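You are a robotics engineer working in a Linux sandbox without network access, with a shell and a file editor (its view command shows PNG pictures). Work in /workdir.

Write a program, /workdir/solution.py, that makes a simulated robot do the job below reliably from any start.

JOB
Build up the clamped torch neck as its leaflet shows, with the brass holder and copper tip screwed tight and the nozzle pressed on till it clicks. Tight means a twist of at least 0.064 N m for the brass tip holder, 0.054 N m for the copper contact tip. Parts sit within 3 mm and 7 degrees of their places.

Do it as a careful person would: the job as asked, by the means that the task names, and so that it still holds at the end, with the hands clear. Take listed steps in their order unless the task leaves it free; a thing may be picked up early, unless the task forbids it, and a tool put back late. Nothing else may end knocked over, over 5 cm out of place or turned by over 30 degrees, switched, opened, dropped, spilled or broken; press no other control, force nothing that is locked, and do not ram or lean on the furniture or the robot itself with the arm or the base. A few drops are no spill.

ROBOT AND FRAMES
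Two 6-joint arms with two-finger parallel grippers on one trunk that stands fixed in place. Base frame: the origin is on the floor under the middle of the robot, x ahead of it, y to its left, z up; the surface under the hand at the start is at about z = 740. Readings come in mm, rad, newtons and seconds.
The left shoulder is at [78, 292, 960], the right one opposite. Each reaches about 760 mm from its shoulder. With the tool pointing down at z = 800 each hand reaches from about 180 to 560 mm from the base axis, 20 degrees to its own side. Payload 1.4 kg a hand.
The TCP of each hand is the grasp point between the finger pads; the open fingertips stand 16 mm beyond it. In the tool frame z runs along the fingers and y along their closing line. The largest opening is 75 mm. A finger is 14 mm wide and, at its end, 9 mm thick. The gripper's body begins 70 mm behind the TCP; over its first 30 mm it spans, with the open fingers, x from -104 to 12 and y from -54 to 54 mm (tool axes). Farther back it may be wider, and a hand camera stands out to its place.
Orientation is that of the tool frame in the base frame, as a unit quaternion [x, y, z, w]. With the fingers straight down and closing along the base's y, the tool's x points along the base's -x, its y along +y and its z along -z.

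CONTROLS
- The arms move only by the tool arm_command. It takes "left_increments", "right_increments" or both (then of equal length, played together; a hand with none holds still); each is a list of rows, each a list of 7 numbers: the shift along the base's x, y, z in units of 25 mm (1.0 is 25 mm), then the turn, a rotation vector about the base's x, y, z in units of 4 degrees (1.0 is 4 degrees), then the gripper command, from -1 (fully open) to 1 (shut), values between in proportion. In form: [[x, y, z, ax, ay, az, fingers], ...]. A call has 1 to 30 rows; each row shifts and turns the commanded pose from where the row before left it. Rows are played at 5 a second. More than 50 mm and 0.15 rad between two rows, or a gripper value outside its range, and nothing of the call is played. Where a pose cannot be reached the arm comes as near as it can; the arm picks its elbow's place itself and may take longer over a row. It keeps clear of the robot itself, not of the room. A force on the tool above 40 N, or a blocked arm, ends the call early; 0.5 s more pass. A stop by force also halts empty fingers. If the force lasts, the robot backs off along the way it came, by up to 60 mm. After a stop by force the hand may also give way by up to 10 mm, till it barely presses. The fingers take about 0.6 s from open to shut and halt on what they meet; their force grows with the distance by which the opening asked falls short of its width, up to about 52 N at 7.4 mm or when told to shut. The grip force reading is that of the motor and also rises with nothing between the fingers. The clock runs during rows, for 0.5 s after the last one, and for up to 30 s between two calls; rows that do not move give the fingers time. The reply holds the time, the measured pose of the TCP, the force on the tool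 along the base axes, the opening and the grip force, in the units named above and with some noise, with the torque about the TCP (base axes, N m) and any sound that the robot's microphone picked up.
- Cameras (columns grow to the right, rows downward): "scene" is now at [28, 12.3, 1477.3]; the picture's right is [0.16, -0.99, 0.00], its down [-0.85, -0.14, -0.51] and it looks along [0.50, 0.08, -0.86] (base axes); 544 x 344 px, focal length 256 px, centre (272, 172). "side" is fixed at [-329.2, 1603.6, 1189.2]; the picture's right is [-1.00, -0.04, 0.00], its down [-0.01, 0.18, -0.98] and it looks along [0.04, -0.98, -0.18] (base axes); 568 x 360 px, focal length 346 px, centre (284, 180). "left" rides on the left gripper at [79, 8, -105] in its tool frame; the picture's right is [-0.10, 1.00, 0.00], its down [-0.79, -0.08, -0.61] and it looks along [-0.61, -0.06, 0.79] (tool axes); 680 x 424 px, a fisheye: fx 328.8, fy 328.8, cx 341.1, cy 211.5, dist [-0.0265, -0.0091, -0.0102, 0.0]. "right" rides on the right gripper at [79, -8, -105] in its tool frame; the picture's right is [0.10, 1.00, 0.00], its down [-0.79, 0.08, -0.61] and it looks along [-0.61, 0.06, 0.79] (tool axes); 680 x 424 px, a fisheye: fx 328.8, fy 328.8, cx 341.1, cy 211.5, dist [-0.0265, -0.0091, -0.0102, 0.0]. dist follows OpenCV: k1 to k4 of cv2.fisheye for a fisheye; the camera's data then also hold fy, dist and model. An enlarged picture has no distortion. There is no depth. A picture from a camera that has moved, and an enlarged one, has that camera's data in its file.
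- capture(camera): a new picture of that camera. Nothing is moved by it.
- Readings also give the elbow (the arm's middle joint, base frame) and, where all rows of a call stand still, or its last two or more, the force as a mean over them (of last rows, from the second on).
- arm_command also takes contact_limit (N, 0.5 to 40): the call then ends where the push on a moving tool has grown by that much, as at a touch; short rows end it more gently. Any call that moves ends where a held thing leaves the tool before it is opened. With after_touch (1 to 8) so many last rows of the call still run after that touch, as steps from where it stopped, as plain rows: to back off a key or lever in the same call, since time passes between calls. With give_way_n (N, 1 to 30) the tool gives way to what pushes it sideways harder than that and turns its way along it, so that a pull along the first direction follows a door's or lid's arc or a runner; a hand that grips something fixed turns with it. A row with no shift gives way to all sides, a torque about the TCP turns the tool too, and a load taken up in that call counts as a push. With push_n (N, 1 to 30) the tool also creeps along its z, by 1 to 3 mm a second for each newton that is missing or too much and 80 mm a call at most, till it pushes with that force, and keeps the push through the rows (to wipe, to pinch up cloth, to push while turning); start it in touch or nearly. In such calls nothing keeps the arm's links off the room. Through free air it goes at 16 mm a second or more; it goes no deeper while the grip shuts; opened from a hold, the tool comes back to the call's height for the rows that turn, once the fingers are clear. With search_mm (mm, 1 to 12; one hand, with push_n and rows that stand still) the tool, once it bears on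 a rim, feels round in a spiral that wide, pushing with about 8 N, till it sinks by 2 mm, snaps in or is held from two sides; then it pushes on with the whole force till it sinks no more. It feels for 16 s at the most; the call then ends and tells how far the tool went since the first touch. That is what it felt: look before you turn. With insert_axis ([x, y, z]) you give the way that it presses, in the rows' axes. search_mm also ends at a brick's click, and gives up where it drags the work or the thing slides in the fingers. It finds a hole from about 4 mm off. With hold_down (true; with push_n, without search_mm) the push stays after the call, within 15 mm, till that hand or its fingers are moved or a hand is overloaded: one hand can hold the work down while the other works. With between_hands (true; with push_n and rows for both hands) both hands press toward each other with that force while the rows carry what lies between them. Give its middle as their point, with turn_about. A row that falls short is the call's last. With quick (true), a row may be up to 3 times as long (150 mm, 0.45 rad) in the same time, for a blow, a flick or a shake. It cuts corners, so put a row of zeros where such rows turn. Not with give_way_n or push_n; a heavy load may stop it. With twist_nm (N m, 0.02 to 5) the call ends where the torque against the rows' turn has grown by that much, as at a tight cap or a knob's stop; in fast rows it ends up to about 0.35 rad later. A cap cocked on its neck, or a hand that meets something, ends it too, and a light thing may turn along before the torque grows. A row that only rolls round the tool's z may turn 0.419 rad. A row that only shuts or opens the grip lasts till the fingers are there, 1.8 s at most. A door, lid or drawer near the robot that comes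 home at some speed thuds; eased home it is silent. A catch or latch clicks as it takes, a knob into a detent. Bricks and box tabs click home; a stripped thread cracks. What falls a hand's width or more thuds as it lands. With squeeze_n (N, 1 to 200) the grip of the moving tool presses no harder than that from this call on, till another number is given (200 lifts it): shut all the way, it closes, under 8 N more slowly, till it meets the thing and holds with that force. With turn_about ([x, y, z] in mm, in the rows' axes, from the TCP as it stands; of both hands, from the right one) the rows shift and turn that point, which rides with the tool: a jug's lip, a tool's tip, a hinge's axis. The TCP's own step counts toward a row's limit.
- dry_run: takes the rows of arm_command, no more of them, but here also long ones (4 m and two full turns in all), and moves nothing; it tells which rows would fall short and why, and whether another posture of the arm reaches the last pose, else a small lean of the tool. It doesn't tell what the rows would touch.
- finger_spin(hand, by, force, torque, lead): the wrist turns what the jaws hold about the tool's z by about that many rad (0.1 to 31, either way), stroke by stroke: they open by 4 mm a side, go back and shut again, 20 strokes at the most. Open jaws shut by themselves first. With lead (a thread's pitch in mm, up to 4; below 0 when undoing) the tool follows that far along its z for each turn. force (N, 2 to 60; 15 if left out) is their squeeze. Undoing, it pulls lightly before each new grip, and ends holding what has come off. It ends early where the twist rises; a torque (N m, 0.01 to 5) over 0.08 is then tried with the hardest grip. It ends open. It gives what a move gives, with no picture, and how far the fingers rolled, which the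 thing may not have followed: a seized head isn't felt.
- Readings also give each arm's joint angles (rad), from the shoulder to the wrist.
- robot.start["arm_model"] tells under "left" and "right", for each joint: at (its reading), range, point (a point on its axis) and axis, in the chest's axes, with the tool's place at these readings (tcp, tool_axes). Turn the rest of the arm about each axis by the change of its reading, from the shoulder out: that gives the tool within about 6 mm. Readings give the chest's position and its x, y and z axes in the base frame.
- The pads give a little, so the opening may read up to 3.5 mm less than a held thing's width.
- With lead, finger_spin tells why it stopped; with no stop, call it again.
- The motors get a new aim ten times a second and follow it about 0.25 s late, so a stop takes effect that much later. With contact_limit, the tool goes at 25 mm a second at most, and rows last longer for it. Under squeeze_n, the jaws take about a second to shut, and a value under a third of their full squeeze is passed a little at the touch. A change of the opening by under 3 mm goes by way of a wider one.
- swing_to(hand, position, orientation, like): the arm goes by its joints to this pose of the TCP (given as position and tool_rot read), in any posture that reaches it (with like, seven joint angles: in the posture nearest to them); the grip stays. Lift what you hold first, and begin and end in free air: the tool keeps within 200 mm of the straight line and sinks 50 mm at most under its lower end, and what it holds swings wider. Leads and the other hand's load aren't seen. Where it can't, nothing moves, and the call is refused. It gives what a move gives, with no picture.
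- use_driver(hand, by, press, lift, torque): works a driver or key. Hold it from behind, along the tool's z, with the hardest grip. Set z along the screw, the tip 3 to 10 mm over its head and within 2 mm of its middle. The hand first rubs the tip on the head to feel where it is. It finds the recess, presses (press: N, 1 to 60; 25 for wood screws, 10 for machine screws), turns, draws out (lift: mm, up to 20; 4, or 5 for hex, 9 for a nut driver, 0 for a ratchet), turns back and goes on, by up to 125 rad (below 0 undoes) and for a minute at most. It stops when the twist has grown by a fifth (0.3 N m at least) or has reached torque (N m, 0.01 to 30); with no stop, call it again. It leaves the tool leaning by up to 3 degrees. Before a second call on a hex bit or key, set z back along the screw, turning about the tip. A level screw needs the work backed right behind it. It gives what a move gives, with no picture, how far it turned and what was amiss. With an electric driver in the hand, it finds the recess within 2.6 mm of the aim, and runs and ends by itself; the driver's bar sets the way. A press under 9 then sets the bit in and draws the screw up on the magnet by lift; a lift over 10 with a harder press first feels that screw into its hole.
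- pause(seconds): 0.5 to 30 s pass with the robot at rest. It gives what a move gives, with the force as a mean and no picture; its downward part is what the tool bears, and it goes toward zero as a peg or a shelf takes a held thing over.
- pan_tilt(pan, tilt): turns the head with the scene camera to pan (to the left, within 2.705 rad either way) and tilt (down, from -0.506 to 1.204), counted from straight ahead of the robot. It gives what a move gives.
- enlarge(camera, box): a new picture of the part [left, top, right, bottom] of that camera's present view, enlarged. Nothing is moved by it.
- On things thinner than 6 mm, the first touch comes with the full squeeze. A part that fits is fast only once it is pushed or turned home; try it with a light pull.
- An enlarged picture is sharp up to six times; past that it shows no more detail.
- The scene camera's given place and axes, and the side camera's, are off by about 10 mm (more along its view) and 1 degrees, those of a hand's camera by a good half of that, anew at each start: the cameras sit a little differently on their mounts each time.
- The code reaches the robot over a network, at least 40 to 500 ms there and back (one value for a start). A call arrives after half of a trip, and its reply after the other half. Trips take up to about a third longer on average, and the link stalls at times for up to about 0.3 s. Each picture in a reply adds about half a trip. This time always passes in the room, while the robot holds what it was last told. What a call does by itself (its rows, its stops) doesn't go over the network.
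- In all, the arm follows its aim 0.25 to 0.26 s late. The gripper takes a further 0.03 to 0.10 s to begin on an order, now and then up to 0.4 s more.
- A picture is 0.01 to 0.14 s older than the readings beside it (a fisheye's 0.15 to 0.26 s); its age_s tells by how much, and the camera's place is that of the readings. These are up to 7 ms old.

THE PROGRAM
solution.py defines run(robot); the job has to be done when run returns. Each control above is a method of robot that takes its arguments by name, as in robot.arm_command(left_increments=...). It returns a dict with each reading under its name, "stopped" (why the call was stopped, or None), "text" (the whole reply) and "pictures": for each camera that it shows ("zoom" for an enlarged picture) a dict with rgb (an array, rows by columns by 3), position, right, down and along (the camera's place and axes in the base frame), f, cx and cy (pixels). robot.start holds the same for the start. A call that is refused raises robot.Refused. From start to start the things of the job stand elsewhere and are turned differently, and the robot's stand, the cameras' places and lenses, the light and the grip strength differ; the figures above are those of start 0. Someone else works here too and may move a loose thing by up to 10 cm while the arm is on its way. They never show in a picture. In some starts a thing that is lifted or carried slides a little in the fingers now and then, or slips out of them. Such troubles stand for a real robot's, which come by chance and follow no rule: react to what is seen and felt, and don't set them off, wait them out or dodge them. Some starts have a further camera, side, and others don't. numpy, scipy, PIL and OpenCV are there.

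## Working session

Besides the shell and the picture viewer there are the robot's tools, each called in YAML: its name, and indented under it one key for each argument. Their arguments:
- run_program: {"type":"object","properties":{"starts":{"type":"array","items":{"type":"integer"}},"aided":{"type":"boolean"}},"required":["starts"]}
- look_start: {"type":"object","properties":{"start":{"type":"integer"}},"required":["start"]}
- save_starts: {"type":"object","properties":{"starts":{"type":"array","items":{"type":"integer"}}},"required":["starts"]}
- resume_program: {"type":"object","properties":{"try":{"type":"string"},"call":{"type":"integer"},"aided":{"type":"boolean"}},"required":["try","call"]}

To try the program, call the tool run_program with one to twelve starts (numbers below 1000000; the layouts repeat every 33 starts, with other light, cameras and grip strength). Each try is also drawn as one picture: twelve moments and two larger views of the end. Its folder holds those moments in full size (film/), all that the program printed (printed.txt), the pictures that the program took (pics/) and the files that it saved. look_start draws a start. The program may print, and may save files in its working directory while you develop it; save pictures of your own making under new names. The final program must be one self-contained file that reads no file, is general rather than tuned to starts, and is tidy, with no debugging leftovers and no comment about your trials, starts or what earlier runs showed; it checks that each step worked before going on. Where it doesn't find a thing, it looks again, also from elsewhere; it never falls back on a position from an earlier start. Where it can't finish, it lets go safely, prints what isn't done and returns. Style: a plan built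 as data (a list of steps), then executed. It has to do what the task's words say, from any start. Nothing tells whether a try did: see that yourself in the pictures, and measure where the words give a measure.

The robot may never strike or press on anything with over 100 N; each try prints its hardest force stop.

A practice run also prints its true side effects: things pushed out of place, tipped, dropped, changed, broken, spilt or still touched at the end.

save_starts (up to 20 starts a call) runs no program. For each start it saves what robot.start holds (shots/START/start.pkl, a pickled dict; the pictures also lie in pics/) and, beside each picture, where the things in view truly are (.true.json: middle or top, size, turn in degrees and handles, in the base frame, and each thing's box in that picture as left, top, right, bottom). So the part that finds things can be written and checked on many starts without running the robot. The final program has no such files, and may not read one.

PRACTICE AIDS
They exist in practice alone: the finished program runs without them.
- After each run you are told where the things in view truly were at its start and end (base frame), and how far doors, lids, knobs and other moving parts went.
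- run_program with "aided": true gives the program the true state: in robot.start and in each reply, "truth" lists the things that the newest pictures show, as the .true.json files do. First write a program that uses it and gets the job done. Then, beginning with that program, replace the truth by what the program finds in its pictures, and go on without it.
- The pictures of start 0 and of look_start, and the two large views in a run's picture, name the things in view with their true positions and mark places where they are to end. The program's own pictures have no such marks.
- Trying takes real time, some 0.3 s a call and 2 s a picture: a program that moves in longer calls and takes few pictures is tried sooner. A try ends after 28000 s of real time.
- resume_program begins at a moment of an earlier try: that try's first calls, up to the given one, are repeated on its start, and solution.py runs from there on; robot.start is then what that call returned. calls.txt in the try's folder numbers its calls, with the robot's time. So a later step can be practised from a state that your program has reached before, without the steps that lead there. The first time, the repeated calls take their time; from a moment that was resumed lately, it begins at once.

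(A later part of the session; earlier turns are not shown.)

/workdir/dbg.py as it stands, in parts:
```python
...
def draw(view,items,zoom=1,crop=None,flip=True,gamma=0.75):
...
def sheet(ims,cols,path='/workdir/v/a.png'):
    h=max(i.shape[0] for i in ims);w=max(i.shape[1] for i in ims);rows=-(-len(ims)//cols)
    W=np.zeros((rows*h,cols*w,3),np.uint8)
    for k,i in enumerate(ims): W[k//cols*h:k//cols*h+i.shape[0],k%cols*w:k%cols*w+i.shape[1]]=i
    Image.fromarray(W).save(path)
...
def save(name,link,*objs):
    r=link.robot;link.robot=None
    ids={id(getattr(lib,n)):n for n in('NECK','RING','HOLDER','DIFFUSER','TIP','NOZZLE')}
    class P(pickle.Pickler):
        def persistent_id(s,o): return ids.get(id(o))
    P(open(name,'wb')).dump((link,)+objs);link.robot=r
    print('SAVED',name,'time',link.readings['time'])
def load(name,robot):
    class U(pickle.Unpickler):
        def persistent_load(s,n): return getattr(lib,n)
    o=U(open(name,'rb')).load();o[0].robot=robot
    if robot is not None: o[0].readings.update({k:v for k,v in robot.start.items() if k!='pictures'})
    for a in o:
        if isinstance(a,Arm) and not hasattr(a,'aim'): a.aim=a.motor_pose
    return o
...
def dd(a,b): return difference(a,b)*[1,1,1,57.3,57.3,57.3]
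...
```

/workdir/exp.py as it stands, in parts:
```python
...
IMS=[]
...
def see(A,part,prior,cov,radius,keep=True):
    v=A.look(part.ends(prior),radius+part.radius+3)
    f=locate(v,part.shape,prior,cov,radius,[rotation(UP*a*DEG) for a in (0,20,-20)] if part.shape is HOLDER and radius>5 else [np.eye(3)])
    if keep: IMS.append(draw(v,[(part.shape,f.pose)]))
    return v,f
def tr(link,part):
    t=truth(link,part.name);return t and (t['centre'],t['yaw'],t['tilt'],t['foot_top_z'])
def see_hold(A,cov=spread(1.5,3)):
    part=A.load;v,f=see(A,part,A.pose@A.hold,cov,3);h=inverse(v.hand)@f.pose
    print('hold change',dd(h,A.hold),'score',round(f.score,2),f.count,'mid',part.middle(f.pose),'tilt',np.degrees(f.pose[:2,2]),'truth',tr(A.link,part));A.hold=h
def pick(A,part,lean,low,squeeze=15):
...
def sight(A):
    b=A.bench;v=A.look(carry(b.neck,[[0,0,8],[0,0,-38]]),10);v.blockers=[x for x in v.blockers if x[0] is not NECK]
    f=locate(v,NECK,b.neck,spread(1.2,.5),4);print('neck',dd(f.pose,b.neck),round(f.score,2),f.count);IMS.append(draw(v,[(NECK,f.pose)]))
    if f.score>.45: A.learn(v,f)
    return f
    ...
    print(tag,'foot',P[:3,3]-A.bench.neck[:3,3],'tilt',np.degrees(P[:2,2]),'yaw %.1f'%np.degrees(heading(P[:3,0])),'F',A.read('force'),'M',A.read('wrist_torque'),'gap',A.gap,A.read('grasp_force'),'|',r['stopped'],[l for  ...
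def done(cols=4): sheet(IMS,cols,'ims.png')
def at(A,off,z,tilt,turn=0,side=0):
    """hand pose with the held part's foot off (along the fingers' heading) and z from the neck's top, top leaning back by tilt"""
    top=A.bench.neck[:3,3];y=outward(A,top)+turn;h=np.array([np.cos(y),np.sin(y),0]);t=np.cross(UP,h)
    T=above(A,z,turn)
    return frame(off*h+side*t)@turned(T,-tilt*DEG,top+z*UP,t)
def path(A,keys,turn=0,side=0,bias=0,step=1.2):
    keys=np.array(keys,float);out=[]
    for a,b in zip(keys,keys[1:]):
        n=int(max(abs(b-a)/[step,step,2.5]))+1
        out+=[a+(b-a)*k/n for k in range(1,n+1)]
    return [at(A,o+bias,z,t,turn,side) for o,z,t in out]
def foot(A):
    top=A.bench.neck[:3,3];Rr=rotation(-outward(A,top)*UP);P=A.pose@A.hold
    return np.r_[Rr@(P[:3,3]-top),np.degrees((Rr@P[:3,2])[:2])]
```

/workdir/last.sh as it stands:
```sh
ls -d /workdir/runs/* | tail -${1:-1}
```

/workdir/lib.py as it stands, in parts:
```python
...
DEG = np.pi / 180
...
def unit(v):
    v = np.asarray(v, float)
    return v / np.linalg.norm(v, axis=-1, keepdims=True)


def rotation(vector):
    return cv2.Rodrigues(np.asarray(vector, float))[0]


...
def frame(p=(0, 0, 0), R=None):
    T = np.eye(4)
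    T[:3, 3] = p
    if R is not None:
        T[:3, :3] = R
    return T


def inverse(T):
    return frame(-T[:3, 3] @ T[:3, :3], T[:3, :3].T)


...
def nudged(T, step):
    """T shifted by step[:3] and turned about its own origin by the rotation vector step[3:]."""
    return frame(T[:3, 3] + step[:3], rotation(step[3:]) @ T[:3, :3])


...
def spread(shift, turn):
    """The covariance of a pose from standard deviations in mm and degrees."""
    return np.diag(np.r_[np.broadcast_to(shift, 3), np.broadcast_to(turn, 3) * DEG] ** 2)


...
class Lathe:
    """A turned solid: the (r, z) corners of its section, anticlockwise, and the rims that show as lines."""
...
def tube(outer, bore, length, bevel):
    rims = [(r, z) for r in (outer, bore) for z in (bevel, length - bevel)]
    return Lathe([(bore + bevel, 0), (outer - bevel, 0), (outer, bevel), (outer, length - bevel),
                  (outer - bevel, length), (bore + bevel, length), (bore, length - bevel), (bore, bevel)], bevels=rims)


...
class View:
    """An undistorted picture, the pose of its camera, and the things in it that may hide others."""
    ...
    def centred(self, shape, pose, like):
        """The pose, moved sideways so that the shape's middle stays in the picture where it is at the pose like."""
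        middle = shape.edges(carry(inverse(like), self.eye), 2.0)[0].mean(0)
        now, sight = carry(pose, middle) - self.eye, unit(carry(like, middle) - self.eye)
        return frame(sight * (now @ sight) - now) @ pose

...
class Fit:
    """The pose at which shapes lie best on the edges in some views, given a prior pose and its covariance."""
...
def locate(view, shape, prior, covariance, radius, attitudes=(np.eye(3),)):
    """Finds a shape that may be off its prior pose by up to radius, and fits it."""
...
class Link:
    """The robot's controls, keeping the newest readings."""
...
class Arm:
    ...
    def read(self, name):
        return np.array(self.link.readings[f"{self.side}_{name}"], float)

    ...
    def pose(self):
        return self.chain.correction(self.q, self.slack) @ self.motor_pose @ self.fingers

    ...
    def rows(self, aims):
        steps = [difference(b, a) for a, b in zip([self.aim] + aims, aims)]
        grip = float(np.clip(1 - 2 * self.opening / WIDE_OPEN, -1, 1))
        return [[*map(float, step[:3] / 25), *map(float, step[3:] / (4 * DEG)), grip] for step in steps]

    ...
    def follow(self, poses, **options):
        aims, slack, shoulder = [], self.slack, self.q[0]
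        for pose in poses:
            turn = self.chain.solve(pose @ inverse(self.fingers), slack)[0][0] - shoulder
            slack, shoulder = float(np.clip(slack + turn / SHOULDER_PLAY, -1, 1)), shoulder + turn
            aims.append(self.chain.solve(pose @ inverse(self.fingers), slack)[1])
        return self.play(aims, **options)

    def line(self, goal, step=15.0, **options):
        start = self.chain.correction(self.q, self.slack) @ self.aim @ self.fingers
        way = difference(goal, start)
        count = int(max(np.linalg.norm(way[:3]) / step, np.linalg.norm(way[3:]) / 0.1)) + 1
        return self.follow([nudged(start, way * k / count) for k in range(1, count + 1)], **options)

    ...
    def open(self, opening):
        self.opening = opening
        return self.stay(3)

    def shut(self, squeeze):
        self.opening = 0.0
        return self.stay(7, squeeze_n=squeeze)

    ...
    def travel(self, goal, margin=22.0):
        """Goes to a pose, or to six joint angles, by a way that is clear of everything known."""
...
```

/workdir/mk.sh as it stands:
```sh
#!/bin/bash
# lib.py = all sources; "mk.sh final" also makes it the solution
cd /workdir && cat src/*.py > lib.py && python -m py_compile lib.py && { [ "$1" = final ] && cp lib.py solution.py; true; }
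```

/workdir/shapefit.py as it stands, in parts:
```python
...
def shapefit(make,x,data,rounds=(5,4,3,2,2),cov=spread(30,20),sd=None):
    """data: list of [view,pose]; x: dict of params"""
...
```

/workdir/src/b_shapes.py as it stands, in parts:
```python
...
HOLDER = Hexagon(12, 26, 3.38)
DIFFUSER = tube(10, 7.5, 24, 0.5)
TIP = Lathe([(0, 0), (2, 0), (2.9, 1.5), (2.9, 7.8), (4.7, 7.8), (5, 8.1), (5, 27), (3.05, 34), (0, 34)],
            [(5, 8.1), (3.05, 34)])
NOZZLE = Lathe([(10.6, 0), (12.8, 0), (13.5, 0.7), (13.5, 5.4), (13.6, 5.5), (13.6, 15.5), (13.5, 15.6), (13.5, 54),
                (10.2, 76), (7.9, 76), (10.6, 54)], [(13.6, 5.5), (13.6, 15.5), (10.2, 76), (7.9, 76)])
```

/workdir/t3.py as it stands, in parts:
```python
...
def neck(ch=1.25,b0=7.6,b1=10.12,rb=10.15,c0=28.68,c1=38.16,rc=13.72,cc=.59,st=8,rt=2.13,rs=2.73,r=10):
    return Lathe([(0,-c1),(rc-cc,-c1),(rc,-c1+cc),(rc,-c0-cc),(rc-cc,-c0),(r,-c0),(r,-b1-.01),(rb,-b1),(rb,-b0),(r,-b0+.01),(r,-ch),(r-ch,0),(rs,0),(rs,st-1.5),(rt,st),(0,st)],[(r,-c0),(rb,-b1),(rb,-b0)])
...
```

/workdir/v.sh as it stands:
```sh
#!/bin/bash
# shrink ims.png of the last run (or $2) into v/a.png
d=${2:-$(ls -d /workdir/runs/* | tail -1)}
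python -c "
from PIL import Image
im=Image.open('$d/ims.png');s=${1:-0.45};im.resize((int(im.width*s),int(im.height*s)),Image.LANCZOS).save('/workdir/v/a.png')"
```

View /workdir/v/a.png

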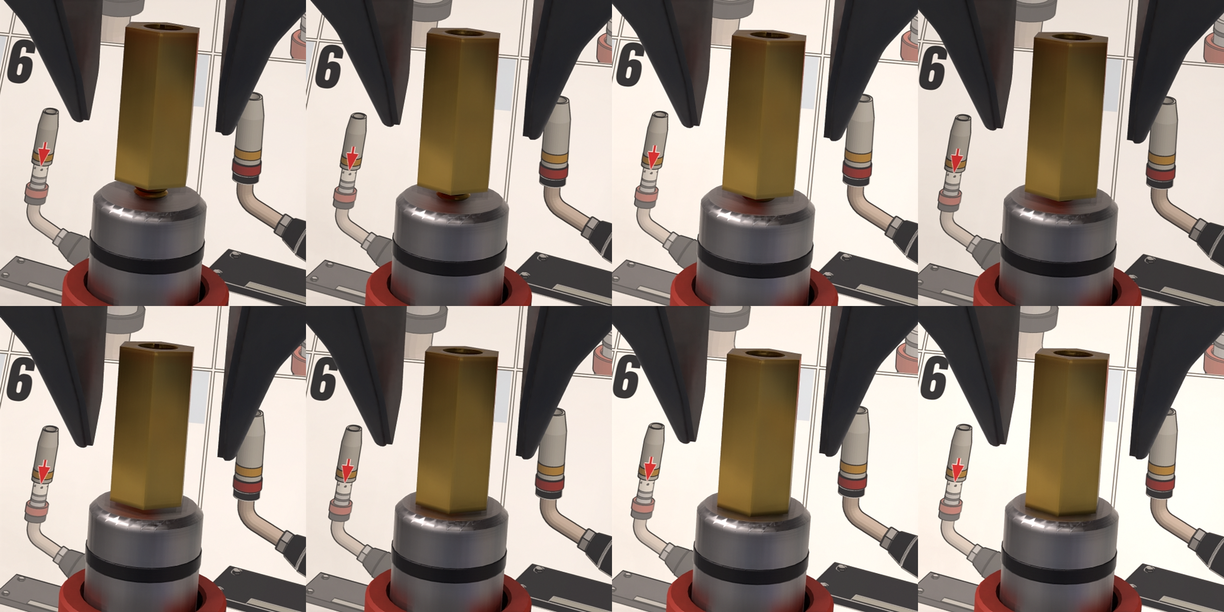

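```bash
cd /workdir
grep -n "288\.\|29[0-9]\.\|278\.\|28[0-9]\." runs/020_start0/calls.txt
cat >> exp.py <<'EOF'
def extra(link): return [l for l in link.readings['text'].split('\n') if not l.startswith(('time','left','right_','chest','head','right joints','truth'))]
EOF
cat > solution.py <<'EOF'
import sys; sys.path.insert(0,'/workdir')
from exp import *
def run(robot):
  try:
    link,bench,A,B=load('/workdir/runs/019_start0/s3.pkl',robot)
    ring,holder=bench.parts[:2]
    A.aim=A.motor_pose;A.opening=22;A.load=None;z=.5
    holder.pose=frame(bench.neck[:3,3],rotation(UP*30*DEG))
    for sq in (8,8,15,25,60):
        A.follow([at(A,0,z,0,a*DEG) for a in np.linspace(-30,30,11)[1:]])
        A.shut(sq);rows=[]
        for a in np.linspace(30,-30,13)[1:]:
            A.follow([at(A,0,z,0,(a+2.5)*DEG),at(A,0,z,0,a*DEG)])
            rows.append((A.read('wrist_torque')[2],A.gap,A.read('grasp_force'),dd(A.motor_pose,A.aim)[5]))
            if extra(link): print(a,extra(link))
        print(sq);print(np.array(rows).T)
        A.open(22)
        v,f=see(A,holder,holder.pose,spread(1.5,[1,1,10]),3);print(dd(f.pose,holder.pose),f.score,tr(link,holder))
  finally: done(4)
EOF
```

```text
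155:155 278.5 s arm_command
156:156 278.6 s enlarge
157:157 281.5 s arm_command
158:158 284.2 s arm_command
159:159 286.9 s arm_command
160:160 288.2 s arm_command
161:161 288.3 s enlarge
162:162 291.4 s arm_command
163:163 294.1 s arm_command
164:164 297.3 s arm_command
165:165 298.9 s arm_command
166:166 299.1 s enlarge
```

resume_program:
  try: "runs/020_start0"
  call: 161
  aided: true

```text
start 0: the program ran to its end; ended at 393 s after 80 calls; force stops 0; side effects: none; picture: runs/021_start0/film.png
truly, at the start (base frame, mm): insulator ring middle [408.0, 93.0, 746.0], turned -136.0 degrees; gas diffuser middle [459.0, 75.0, 752.0], turned -45.0 degrees; brass tip holder middle [443.0, -22.0, 765.0], turned -133.0 degrees; copper contact tip middle [357.0, -93.0, 757.0], turned 73.0 degrees; conical nozzle middle [393.0, 172.0, 778.0], turned 147.0 degrees; yellow control lead middle [407.0, -370.0, 745.0]; blue peg board middle [421.0, -129.0, 753.0], turned -94.0 degrees; yellow plug middle [523.0, -340.0, 749.0], turned -90.0 degrees; black power lead middle [408.0, -505.0, 746.0]; yellow plug middle [523.0, -400.0, 749.0], turned -90.0 degrees; black plug middle [523.0, -475.0, 751.0], turned -90.0 degrees; black plug middle [523.0, -535.0, 751.0], turned -90.0 degrees
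truly, at the end (base frame, mm): insulator ring middle [556.0, -25.0, 861.0], turned -101.0 degrees; gas diffuser middle [459.0, 75.0, 752.0], turned -45.0 degrees; brass tip holder middle [556.0, -25.0, 896.0], turned -31.0 degrees; conical nozzle middle [393.0, 172.0, 778.0], turned 147.0 degrees; blue peg board middle [421.0, -129.0, 753.0], turned -94.0 degrees; leaflet middle [849.0, -36.0, 873.0], turned -92.0 degrees; yellow plug middle [523.0, -340.0, 749.0], turned -90.0 degrees; yellow control lead middle [407.0, -370.0, 745.0]
8
[[ 0.21  0.22  0.1   0.09  0.05  0.06  0.07  0.04 -0.01  0.01  0.    0.01]
 [11.7  12.1  12.4  12.9  13.5  13.6  13.6  13.4  12.8  12.4  11.9  12.1 ]
 [17.4  19.3  12.3  11.7  11.4  11.8  11.1  10.4   9.4   7.4   5.7   4.3 ]
 [ 0.58  0.48  0.56  0.4   0.08  0.07  0.47  0.38 -0.22 -0.03  0.04  0.03]]
[-1.42  0.89  0.66  0.05  0.28 -1.62] 0.7481567552356589 ([556.0, -25.0, 896.0], -31.0, 0, [883.0, 909.0])
8
[[ 0.24  0.1   0.11  0.08  0.1   0.07  0.11  0.07  0.11  0.    0.02  0.06]
 [11.3  12.4  12.4  13.   13.2  13.3  13.3  13.2  12.9  12.5  12.1  11.6 ]
 [19.2  11.3  10.6  10.8  12.   10.4  11.    9.9   8.6   7.3   5.4   9.8 ]
 [ 0.56  0.37  0.59  0.11  0.12  0.32 -0.03  0.18  0.09  0.13  0.16 -0.12]]
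[-1.19  0.11  1.    0.04  0.28 -1.43] 0.7713265129555282 ([556.0, -25.0, 896.0], -31.0, 0, [883.0, 909.0])
15
[[ 0.13  0.2   0.13  0.12  0.13  0.1   0.07  0.05  0.04  0.03 -0.02  0.07]
 [11.8  11.9  12.5  12.6  12.9  13.1  13.1  12.8  12.7  12.3  11.7  11.6 ]
 [14.1  15.4  16.7  17.7  19.4  15.7  15.9  15.4  14.1  12.4  14.6  13.7 ]
 [ 0.32  0.34  0.37  0.63  0.6   0.28 -0.08  0.45  0.04  0.07 -0.21  0.35]]
[-1.49  0.27  0.6   0.04  0.3  -1.57] 0.861773149154063 ([556.0, -25.0, 896.0], -31.0, 0, [883.0, 909.0])
25
[[ 0.23  0.31  0.25  0.24  0.21  0.14  0.19  0.1   0.07 -0.02 -0.08  0.1 ]
 [11.2  11.8  11.9  12.3  12.4  12.8  12.8  12.7  12.5  12.3  11.6  11.5 ]
 [22.8  24.3  26.6  27.4  29.2  26.8  26.2  25.5  24.1  22.1  24.9  23.2 ]
 [ 0.67  0.6   0.52  0.76  0.74  0.65  0.34  0.21  0.16  0.04  0.2   0.55]]
[-1.78 -0.62  0.64 -0.09  0.41 -2.02] 0.7801562108360072 ([556.0, -25.0, 896.0], -31.0, 0, [883.0, 909.0])
60
[[ 0.49  0.43  0.39  0.36  0.28  0.23  0.16  0.17  0.01 -0.01 -0.03  0.22]
 [10.9  11.6  11.8  12.2  12.4  12.2  12.1  12.3  11.8  11.7  10.9  10.8 ]
 [51.7  51.6  52.1  52.7  52.2  52.   52.1  51.9  52.1  52.4  51.4  52.2 ]
 [ 1.31  0.86  0.87  0.89  0.94  0.89  0.88  0.18  0.3  -0.05  0.1   0.44]]
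[-1.71  1.27  1.1   0.07  0.29 -1.41] 0.8291267864171676 ([556.0, -25.0, 896.0], -31.0, 0, [883.0, 909.0])
```

```bash
cd /workdir; d=$(./last.sh); head -14 $d/printed.txt | cut -c1-200
```

```text
8
[[ 0.21  0.22  0.1   0.09  0.05  0.06  0.07  0.04 -0.01  0.01  0.    0.01]
 [11.7  12.1  12.4  12.9  13.5  13.6  13.6  13.4  12.8  12.4  11.9  12.1 ]
 [17.4  19.3  12.3  11.7  11.4  11.8  11.1  10.4   9.4   7.4   5.7   4.3 ]
 [ 0.58  0.48  0.56  0.4   0.08  0.07  0.47  0.38 -0.22 -0.03  0.04  0.03]]
[-1.42  0.89  0.66  0.05  0.28 -1.62] 0.7481567552356589 ([556.0, -25.0, 896.0], -31.0, 0, [883.0, 909.0])
8
[[ 0.24  0.1   0.11  0.08  0.1   0.07  0.11  0.07  0.11  0.    0.02  0.06]
 [11.3  12.4  12.4  13.   13.2  13.3  13.3  13.2  12.9  12.5  12.1  11.6 ]
 [19.2  11.3  10.6  10.8  12.   10.4  11.    9.9   8.6   7.3   5.4   9.8 ]
 [ 0.56  0.37  0.59  0.11  0.12  0.32 -0.03  0.18  0.09  0.13  0.16 -0.12]]
[-1.19  0.11  1.    0.04  0.28 -1.43] 0.7713265129555282 ([556.0, -25.0, 896.0], -31.0, 0, [883.0, 909.0])
15
[[ 0.13  0.2   0.13  0.12  0.13  0.1   0.07  0.05  0.04  0.03 -0.02  0.07]
```

```bash
cd /workdir
tail -1 runs/021_start0/calls.txt
python - <<'EOF'
s=open('exp.py').read()
s=s.replace("    if keep: IMS.append(draw(v,[(part.shape,f.pose)]))","    if keep: IMS.append(draw(v,[(part.shape,f.pose)]));VIEWS.append((part.name,v,f.pose))")
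s=s.replace("IMS=[]","IMS=[];VIEWS=[]").replace("def done(cols=4): sheet(IMS,cols,'ims.png')","""def done(cols=4):
    if IMS: sheet(IMS,cols,'ims.png')
    for _,v,_ in VIEWS: v.gradient=None
    class L: robot=None;readings={'time':0}
    save('views.pkl',Link.__new__(Link).__class__ and mklink(),VIEWS)
def mklink():
    l=Link.__new__(Link);l.robot=None;l.readings={'time':0};return l
def views(run):
    out=load(f'/workdir/runs/{run}/views.pkl',None)[1]
    for _,v,_ in out:
        w=View(dict(rgb=v.rgb,f=v.f,cx=0,cy=0),v.pose);v.gradient=w.gradient
    return out
def capture(A,keys,trials,z_in,turn=0):
    for bias,side in trials:
        A.line(at(A,keys[0][0]+bias,*keys[0][1:],turn,side),3);a=foot(A)
        A.follow(path(A,keys,turn,side,bias));b=foot(A)
        print(bias,side,a[:3],b,'IN' if b[2]<z_in else '--',A.read('force'),A.link.readings['stopped'] or '',extra(A.link) or '',end=' ')
        A.follow(path(A,[keys[-1],(0,keys[0][1]-2,keys[-1][2]),keys[0]],turn,side,bias))
        v,f=see(A,A.load,A.pose@A.hold,spread(3,8),3,False);h=inverse(v.hand)@f.pose;print('slid',np.round([np.linalg.norm(x) for x in dd(h,A.hold).reshape(2,3)],1),round(f.score,2));A.hold=h
""")
open('exp.py','w').write(s)
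EOF
cat > solution.py <<'EOF'
import sys; sys.path.insert(0,'/workdir')
from exp import *
def run(robot):
  try:
    link,bench,A,B=load('/workdir/runs/019_start0/s3.pkl',robot)
    ring,holder,diff,tip,noz=bench.parts
    A.aim=A.motor_pose;A.opening=22;A.load=None
    holder.pose=frame(bench.neck[:3,3],rotation(UP*29*DEG));holder.mounted=True
    A.line(A.pose@frame([0,0,-35]))
    pick(A,diff,45*DEG,4,60)
    A.travel(at(A,0,38,5));sight(A);see_hold(A)
    A.line(at(A,-2,32,15));sight(A);see_hold(A)
    save('s4.pkl',link,bench,A,B)
    z0=26;keys=[(-2,z0+5,15),(-2,z0-.7,15),(-.3,z0-2,15),(.7,z0-3.2,13),(.6,z0-5,6),(.3,z0-8,2)]
    capture(A,keys,[(0,0),(1.5,0),(-1.5,0),(0,1),(0,-1),(0,2),(0,-2),(-3,0),(3,0)],z0-5)
    A.follow(path(A,keys+[(0,z0-13,0)]));print(foot(A))
    A.line(at(A,0,.5,0),3);print(foot(A),A.read('force'))
    A.open(36);diff.pose=bench.neck.copy();diff.mounted=True;A.load=None
    A.line(A.pose@frame([0,0,-35]))
    v,f=see(A,diff,diff.pose,spread(1.5,2),3);print('diff',dd(f.pose,diff.pose),f.score,tr(link,diff));sight(A)
    pick(A,tip,45*DEG,11,60)
    A.travel(at(A,0,42,0,30*DEG));sight(A);see_hold(A)
    A.line(at(A,0,31,0,30*DEG));sight(A);see_hold(A)
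    save('s5.pkl',link,bench,A,B)
  finally: done(6)
EOF
```

```text
241 392.5 s enlarge
```

resume_program:
  try: "runs/021_start0"
  call: 241
  aided: true

```text
start 0: the program ran to its end; ended at 548 s after 84 calls; force stops 0; side effects: th tip is still touched; picture: runs/022_start0/film.png
truly, at the start (base frame, mm): insulator ring middle [408.0, 93.0, 746.0], turned -136.0 degrees; gas diffuser middle [459.0, 75.0, 752.0], turned -45.0 degrees; brass tip holder middle [443.0, -22.0, 765.0], turned -133.0 degrees; copper contact tip middle [357.0, -93.0, 757.0], turned 73.0 degrees; conical nozzle middle [393.0, 172.0, 778.0], turned 147.0 degrees; yellow control lead middle [407.0, -370.0, 745.0]; blue peg board middle [421.0, -129.0, 753.0], turned -94.0 degrees; yellow plug middle [523.0, -340.0, 749.0], turned -90.0 degrees; black power lead middle [408.0, -505.0, 746.0]; yellow plug middle [523.0, -400.0, 749.0], turned -90.0 degrees; black plug middle [523.0, -475.0, 751.0], turned -90.0 degrees; black plug middle [523.0, -535.0, 751.0], turned -90.0 degrees
truly, at the end (base frame, mm): insulator ring middle [556.0, -25.0, 861.0], turned -101.0 degrees; gas diffuser middle [710.0, 178.0, 750.0], turned -7.0 degrees; brass tip holder middle [556.0, -25.0, 896.0], turned -31.0 degrees; copper contact tip middle [558.0, -23.0, 935.0], turned 61.0 degrees; conical nozzle middle [393.0, 172.0, 778.0], turned 147.0 degrees; blue peg board middle [421.0, -129.0, 753.0], turned -94.0 degrees; leaflet middle [849.0, -36.0, 873.0], turned -92.0 degrees; yellow plug middle [523.0, -340.0, 749.0], turned -90.0 degrees; yellow control lead middle [407.0, -370.0, 745.0]
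[911.0, 942.0])
SAVED s4.pkl time 416.2
0 0 [-1.62  0.7  33.3 ] [-0.1   0.87 19.95 -2.1  -0.18] IN [-3.2 -1.7 -0.1]   slid [0.  0.1] 0.93
1.5 0 [-0.68  0.22 33.15] [ 0.4   1.   19.25 -1.92 -0.04] IN [-3.5 -1.7  0.2]   slid [0.  0.1] 0.92
-1.5 0 [-3.45 -0.26 30.85] [-0.77  1.44 21.55 -2.3  -0.03] -- [-3.1 -1.7 -0.4]   slid [0. 0.] 0.92
0 1 [-1.75  2.38 33.68] [-0.    1.07 21.6  -2.29  0.17] -- [-3.1 -2.4 -0.6]   slid [0.  0.1] 0.92
0 -1 [-2.32  0.9  32.28] [ 0.24 -0.31 21.13 -2.04 -0.08] -- [-6.7 -3.4 -1.2]   slid [0.  0.1] 0.91
0 2 [-1.98  3.29 32.5 ] [ 0.07  2.69 25.28 -1.92  0.23] -- [-6.8 -4.1  3.2]   slid [0.  0.1] 0.9
0 -2 [-1.33  0.29 33.24] [ 3.05 -0.29 25.58 -2.66 -0.11] -- [-7.  -4.3  2.3]   slid [0.  0.2] 0.9
-3 0 [-3.63  1.29 33.28] [-0.75  1.03 23.58 -2.61  0.06] -- [-3.  -1.9 -1.3]   slid [0.  0.1] 0.9
3 0 [ 2.84 -0.05 36.13] [ 6.14  0.99 25.81 -2.8   0.03] -- [-4.  -2.6  0.6]   slid [0.1 0. ] 0.9
[ 6.55  0.21 25.46 -1.73  0.17]
[10.09 -1.12 22.94 -2.76  0.13] [-8.6 -4.7 15.3]
diff [-0.17  2.74  2.29 -0.03  0.04 -0.  ] 0.32813062578600705 ([710.0, 178.0, 750.0], -7.0, 90, [736.0, 764.0])
neck [ 0.4  -0.49  0.9  -0.01 -0.03  0.  ] 0.86 253
grasp (np.float64(11.52132034355966), np.float64(0.6945480483459177)) [356.12 -95.87 767.26] z[11.85 38.74] yaw -107.0
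seen [ 2.41  2.64 -0.14  0.03  0.16 -0.04] 0.8958223811784585
grasp (np.float64(11.383052683299661), np.float64(0.707982299366058)) [358.53 -93.23 767.13] z[11.88 38.73] yaw -107.0
seen [-0.75  0.12 -0.04  0.1   0.2   0.  ] 0.783068783068783
miss [ 1.39  1.58  5.52  0.15  0.15 -0.77]
miss [-0.95  0.09  0.16  0.23  0.    0.13]
gap 7.7 52.3 [-0.9 -0.1  1.5] [ 1.31 -0.71  0.82  0.36 -0.17 -0.16]
hold change [ 1.69  1.21 -0.32 -0.22 -0.82  0.13] score 0.76 127 mid [360.08 -91.15 756.83] tilt [-0.19 -0.97] truth ([357.0, -93.0, 757.0], 75.0, 1, [740.0, 774.0])
hold change [ 0.21 -0.14 -0.75 -0.11 -0.85 -0.09] score 0.75 129 mid [361.5  -90.19 782.13] tilt [-0.33 -1.92] truth ([360.0, -92.0, 781.0], 75.0, 5, [764.0, 798.0])
neck [ 2.25 -1.5   0.09 -0.1  -0.06 -0.  ] 0.79 218
hold change [ 0.29 -0.12 -0.4   0.   -0.46 -0.16] score 0.85 130 mid [558.27 -21.97 948.39] tilt [-0.32 -0.6 ] truth ([557.0, -23.0, 946.0], 61.0, 3, [929.0, 964.0])
neck [-0.23  1.47  0.93  0.13  0.04 -0.  ] 0.92 246
hold change [-0.04  0.   -0.58 -0.21 -2.76  0.22] score 0.78 132 mid [558.09 -21.93 937.15] tilt [-1.1  -2.64] truth ([558.0, -23.0, 935.0], 61.0, 3, [917.0, 952.0])
SAVED s5.pkl time 546.4
SAVED views.pkl time 0
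```

```bash
cd /workdir; d=$(./last.sh); head -13 $d/printed.txt | cut -c1-200; ./v.sh 0.45
```

```text
grasp (np.float64(7.556854249492426), np.float64(0.41642988809640624)) [456.01  75.26 760.26] z[40.36 -3.53] yaw 175.0
seen [ 3.1   2.53 -0.32  0.25 -0.07  0.03] 0.8028417214509257
grasp (np.float64(7.233415043975379), np.float64(0.4012281999492727)) [459.11  77.79 759.94] z[40.36 -3.51] yaw 175.0
seen [-0.38  0.18 -0.29  0.25 -0.17  0.  ] 0.7634969241393594
miss [-0.6   0.9   2.03  0.3   0.3  -0.27]
miss [-0.45 -0.02  0.13  0.18  0.15 -0.26]
gap 18.3 52.3 [-0.8 -1.7  0.2] [ 0.21 -0.72 -0.95  0.23  0.16 -0.43]
hold change [-1.49  0.13 -1.15 -0.    2.84 -0.07] score 0.78 200 mid [462.87  77.12 752.71] tilt [ 2.85 -0.32] truth ([459.0, 75.0, 752.0], -45.0, 0, [740.0, 764.0])
hold change [ 0.02  0.01 -0.02 -0.01  0.06  0.1 ] score 0.74 200 mid [462.94  77.05 771.79] tilt [ 3.06 -0.4 ] truth ([460.0, 75.0, 771.0], -45.0, 0, [759.0, 783.0])
neck [ 1.27 -1.3  -0.18  0.06 -0.13  0.  ] 0.82 276
hold change [ 1.38 -0.42 -2.85  0.1  -0.76 -0.14] score 0.66 212 mid [552.09 -26.02 935.89] tilt [-4.98 -2.71] truth ([551.0, -26.0, 935.0], -11.0, 8, [921.0, 948.0])
neck [ 0.48 -0.11  0.82  0.09 -0.06  0.  ] 0.82 272
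hold change [-0.06  0.03  0.26 -0.29 -1.89  0.06] score 0.89 213 mid [552.21 -26.31 927.4 ] tilt [-13.99  -8.27] truth ([551.0, -27.0, 926.0], -12.0, 17, [911.0, 942.0])
```

View /workdir/v/a.png

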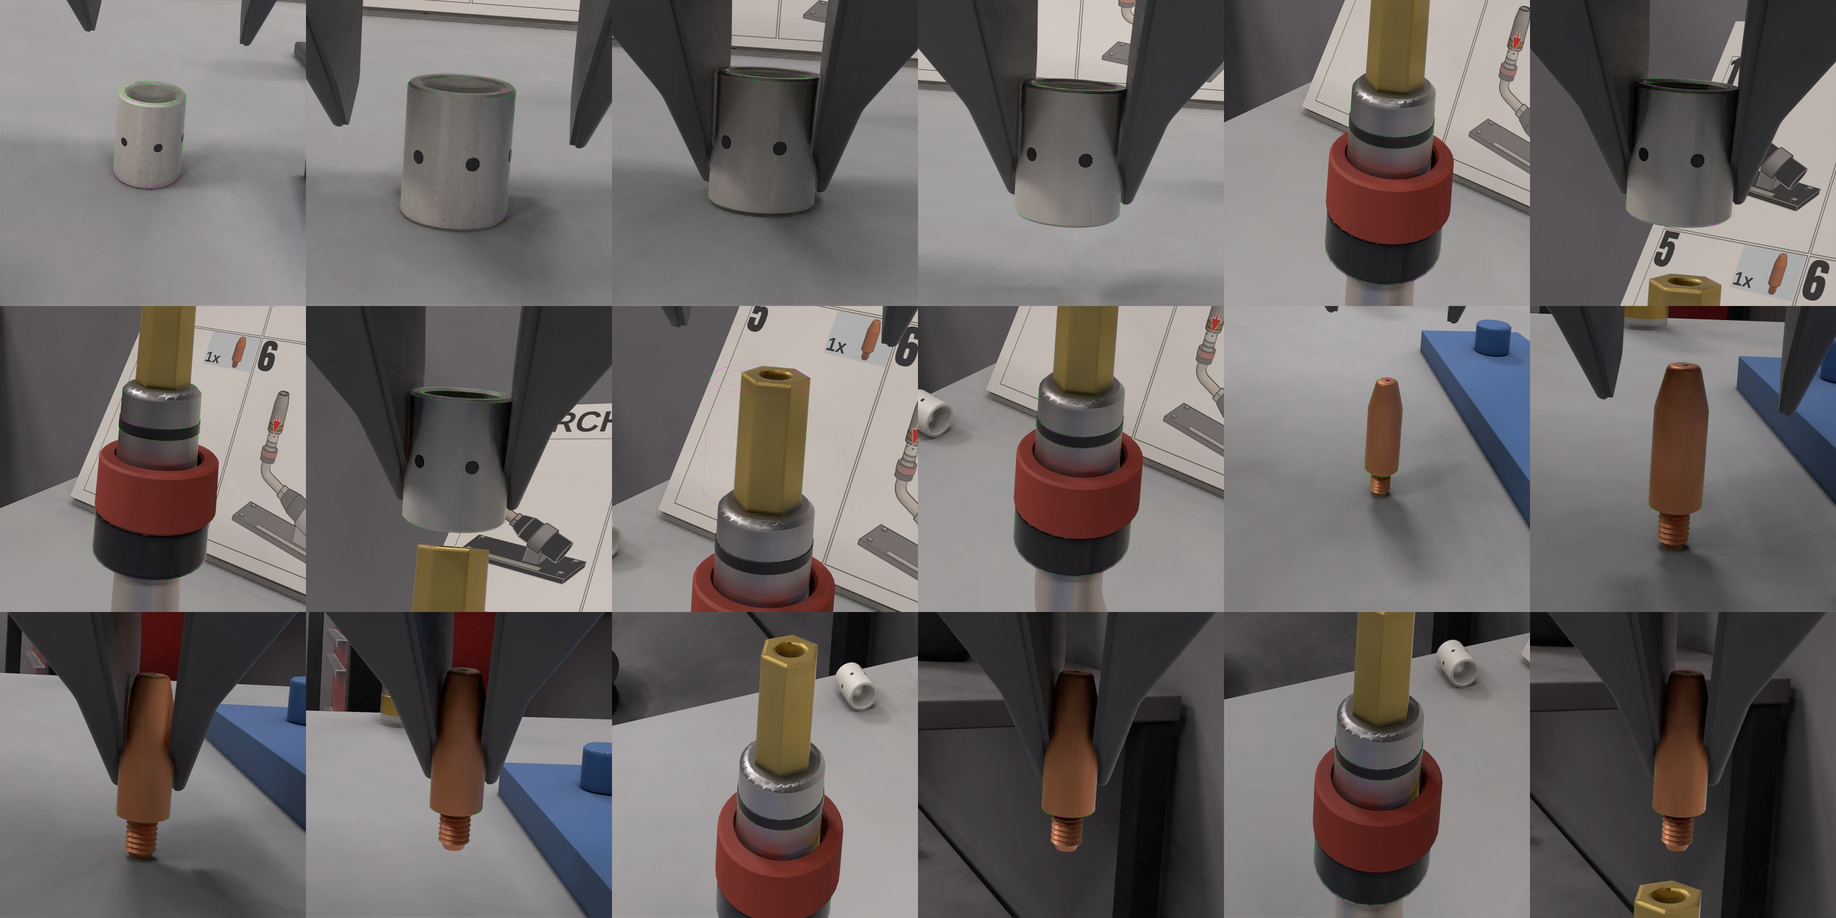

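```bash
cd /workdir; cat > t1.py <<'EOF'
from exp import *
V=views('022_start0')
for k,(n,v,p) in enumerate(V): print(k,n,np.degrees(p[:2,2]),round(np.linalg.norm(p[:3,3]-v.eye)))
sh={'gas diffuser':DIFFUSER,'copper contact tip':TIP}
sheet([draw(V[k][1],[(sh[V[k][0]],V[k][2])],2,(520,900),gamma=.55) for k in (1,5,8,12)],4)
EOF
python t1.py
```

```text
0 gas diffuser [-0.07 -0.25] 164
1 gas diffuser [-0.17 -0.25] 150
2 gas diffuser [ 2.85 -0.32] 146
3 gas diffuser [ 3.06 -0.4 ] 146
4 gas diffuser [-4.98 -2.71] 143
5 gas diffuser [-13.99  -8.27] 143
6 gas diffuser [0.04 0.03] 171
7 copper contact tip [ 0.16 -0.03] 166
8 copper contact tip [ 0.2 -0.1] 150
9 copper contact tip [-0.19 -0.97] 147
10 copper contact tip [-0.33 -1.92] 146
11 copper contact tip [-0.32 -0.6 ] 146
12 copper contact tip [-1.1  -2.64] 145
```

View /workdir/v/a.png

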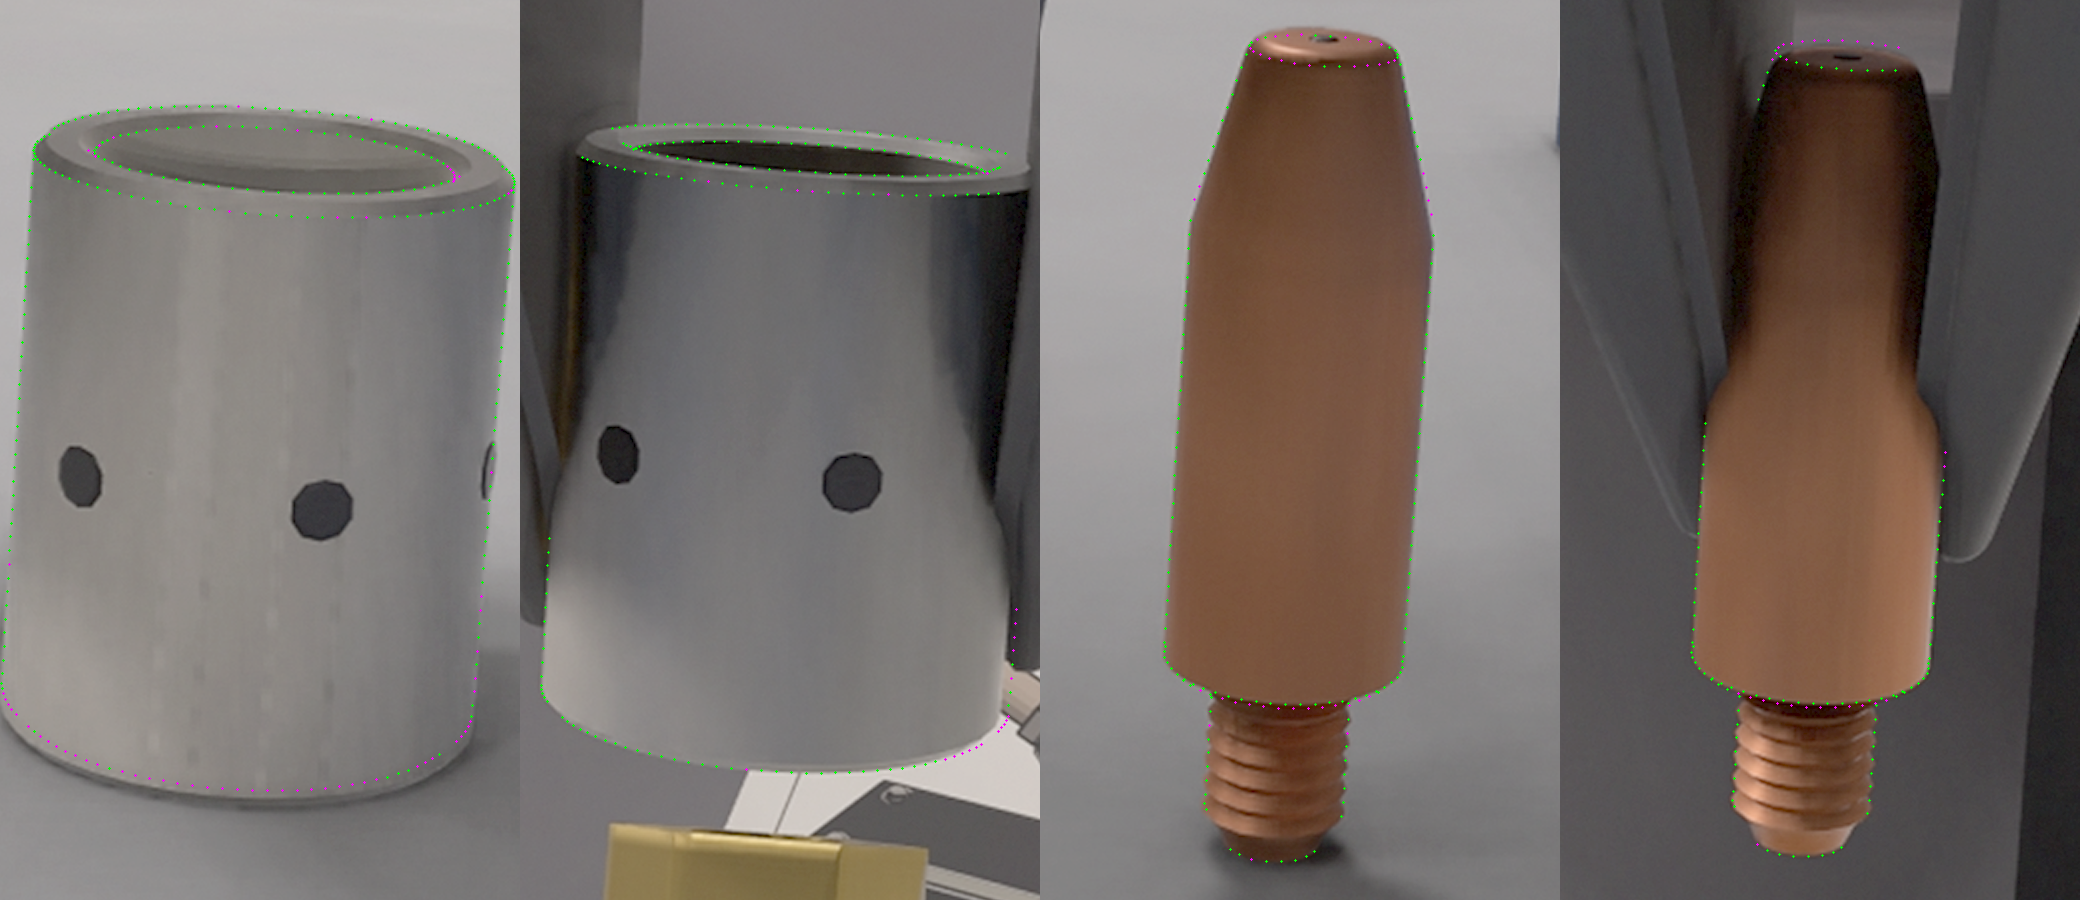

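```bash
cd /workdir; cat > t1.py <<'EOF'
from exp import *
from shapefit import shapefit
V=views('022_start0')
D=[[V[k][1],V[k][2]] for k in (0,1,3,4,5)]
for d in D: d[0].blockers=[b for b in d[0].blockers if isinstance(b[0],Fingers)]
mk=lambda R,r,b:tube(R,r,24,b)
for d in D: d[1]=locate(d[0],mk(9.8,7.5,.5),d[1],spread(5,5),4).pose
S=shapefit(mk,dict(R=9.8,r=7.5,b=.5),D)
T=[[V[k][1],V[k][2]] for k in (7,8,9,10,11,12)]
for d in T: d[0].blockers=[b for b in d[0].blockers if isinstance(b[0],Fingers)]
def mt(r0,z0,rs,zs,R,zc,rt,zt,b):
    return Lathe([(0,0),(r0,0),(rs,z0),(rs,zs),(R-b,zs),(R,zs+b),(R,zc),(rt,zt),(rt-.6,34),(0,34)])
x=dict(r0=1.9,z0=1.5,rs=2.8,zs=8,R=5,zc=26,rt=3.1,zt=33.4,b=.3)
for d in T: d[1]=locate(d[0],mt(**x),d[1],spread(5,5),4).pose
S2=shapefit(mt,x,T)
for d in D+T: print(np.degrees(d[1][:2,2]),d[1][:3,3],(inverse(d[0].hand)@d[1])[:3,3])
sheet([draw(d[0],[(s,d[1])],2,(520,900),gamma=.55) for d,s in ((D[1],S),(D[4],S),(T[1],S2),(T[5],S2))],4)
EOF
python t1.py
```

```text
{'R': 9.79, 'r': 7.45, 'b': 0.5} score 0.81
{'R': 9.78, 'r': 7.44, 'b': 0.5} score 0.82
{'R': 9.76, 'r': 7.44, 'b': 0.51} score 0.82
{'R': 9.76, 'r': 7.45, 'b': 0.52} score 0.83
{'R': 9.75, 'r': 7.46, 'b': 0.52} score 0.83
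sd [0.01 0.02 0.01]
{'r0': 1.92, 'z0': 1.52, 'rs': 2.84, 'zs': 8.02, 'R': 4.97, 'zc': 25.98, 'rt': 3.13, 'zt': 33.36, 'b': 0.15} score 0.91
{'r0': 1.93, 'z0': 1.5, 'rs': 2.86, 'zs': 8.16, 'R': 4.95, 'zc': 26.0, 'rt': 3.13, 'zt': 33.34, 'b': 0.01} score 0.95
{'r0': 1.95, 'z0': 1.42, 'rs': 2.87, 'zs': 8.17, 'R': 4.95, 'zc': 26.0, 'rt': 3.14, 'zt': 33.31, 'b': -0.02} score 0.93
{'r0': 2.01, 'z0': 1.34, 'rs': 2.87, 'zs': 8.17, 'R': 4.95, 'zc': 26.02, 'rt': 3.14, 'zt': 33.29, 'b': -0.02} score 0.93
{'r0': 2.03, 'z0': 1.32, 'rs': 2.87, 'zs': 8.17, 'R': 4.94, 'zc': 26.03, 'rt': 3.15, 'zt': 33.27, 'b': -0.02} score 0.93
sd [0.09 0.11 0.01 0.5  0.02 0.11 0.03 0.07 0.5 ]
[ 0.06 -0.26] [458.78  77.51 740.96] [37.01  2.74 41.66]
[ 0.01 -0.24] [458.01  77.76 740.13] [20.01 -0.55 21.09]
[ 3.1  -0.25] [461.75  76.96 759.89] [10.78 -0.08 15.29]
[-4.31 -2.31] [551.79 -26.15 924.  ] [12.72 -0.24 11.65]
[-14.05  -8.46] [554.7  -24.63 915.83] [12.03 -0.06 12.8 ]
[0.67 2.2 ] [358.91 -92.44 740.68] [47.55 -0.41 48.08]
[0.58 1.76] [358.18 -92.46 740.53] [30.96  1.65 26.49]
[-0.39 -2.39] [359.68 -92.74 740.54] [19.76  0.11 19.4 ]
[-1.6  -6.39] [361.59 -89.83 765.56] [18.96  0.03 20.07]
[-3.53 -6.61] [558.16 -22.24 932.07] [19.29 -0.1  19.28]
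[-3.66 -6.9 ] [558.52 -21.06 920.34] [19.15 -0.08 19.49]
```

```bash
cd /workdir; python - <<'EOF'
s=open('src/b_shapes.py').read()
a=s.index("DIFFUSER = ");b=s.index("NOZZLE = ")
s=s[:a]+'''DIFFUSER = tube(9.78, 7.45, 24, 0.52)
TIP = Lathe([(0, 0), (2, 0), (2.87, 1.35), (2.87, 8.1), (4.95, 8.1), (4.95, 26), (3.15, 33.3), (2.55, 34), (0, 34)])
'''+s[b:]
open('src/b_shapes.py','w').write(s)
EOF
./mk.sh; cat > t1.py <<'EOF'
from exp import *
V=views('022_start0')
for ks,S in (((2,3,4,5),DIFFUSER),((8,9,10,11,12),TIP)):
  for k in ks:
    v,p=V[k][1:];v.blockers=[b for b in v.blockers if isinstance(b[0],Fingers)]
    sight=p[:3,3]-v.eye;ax=unit(np.cross(sight,p[:3,2]));out={}
    for d in np.arange(-.04,.041,.01):
        for a in range(-6,7,2):
            s=v.centred(S,nudged(p,np.r_[sight*d,ax*a*DEG]),p)
            f=Fit([(v,S)],p,spread(8,10),s,(5,3,2,2));h=inverse(v.hand)@f.pose
            key=(round(float(np.linalg.norm(f.pose[:3,3]-v.eye))*2)/2,round(float(np.degrees(np.arctan2(h[0,2],-h[2,2])))))
            out.setdefault(key,[]).append(f.score)
    print(k,[(key,round(float(max(s)),2),len(s)) for key,s in sorted(out.items(),key=lambda i:-max(i[1]))[:5]])
EOF
python t1.py
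```

```text
2 [((141.0, -46), 0.77, 1), ((146.0, -48), 0.74, 4), ((145.0, -48), 0.71, 1), ((145.0, -47), 0.7, 1), ((145.5, -48), 0.69, 1)]
3 [((142.5, -45), 0.86, 1), ((143.0, -46), 0.78, 1), ((145.0, -48), 0.71, 2), ((145.5, -48), 0.67, 3), ((143.5, -47), 0.66, 2)]
4 [((142.5, -45), 0.9, 2), ((142.0, -47), 0.76, 4), ((144.5, -45), 0.75, 9), ((141.5, -48), 0.74, 2), ((139.5, -48), 0.66, 3)]
5 [((143.0, -45), 0.97, 9), ((144.5, -45), 0.8, 2), ((143.5, -44), 0.75, 1), ((139.0, -45), 0.73, 1), ((143.0, -46), 0.72, 1)]
8 [((148.0, -44), 0.99, 43), ((148.0, -45), 0.96, 8), ((148.5, -44), 0.83, 2), ((149.0, -43), 0.76, 1), ((150.0, -40), 0.67, 1)]
9 [((145.0, -44), 0.91, 20), ((146.0, -44), 0.88, 4), ((145.5, -44), 0.86, 5), ((146.5, -44), 0.81, 6), ((145.0, -47), 0.8, 6)]
10 [((146.0, -39), 0.96, 33), ((147.0, -40), 0.92, 5), ((147.5, -40), 0.9, 9), ((148.5, -41), 0.8, 4), ((148.5, -40), 0.8, 7)]
11 [((146.0, -39), 0.99, 19), ((144.5, -39), 0.92, 14), ((147.5, -40), 0.79, 8), ((149.5, -41), 0.74, 2), ((149.0, -40), 0.73, 6)]
12 [((144.5, -39), 0.85, 27), ((145.0, -35), 0.81, 1), ((147.0, -40), 0.8, 17), ((148.5, -40), 0.76, 7), ((145.5, -36), 0.75, 1)]
```

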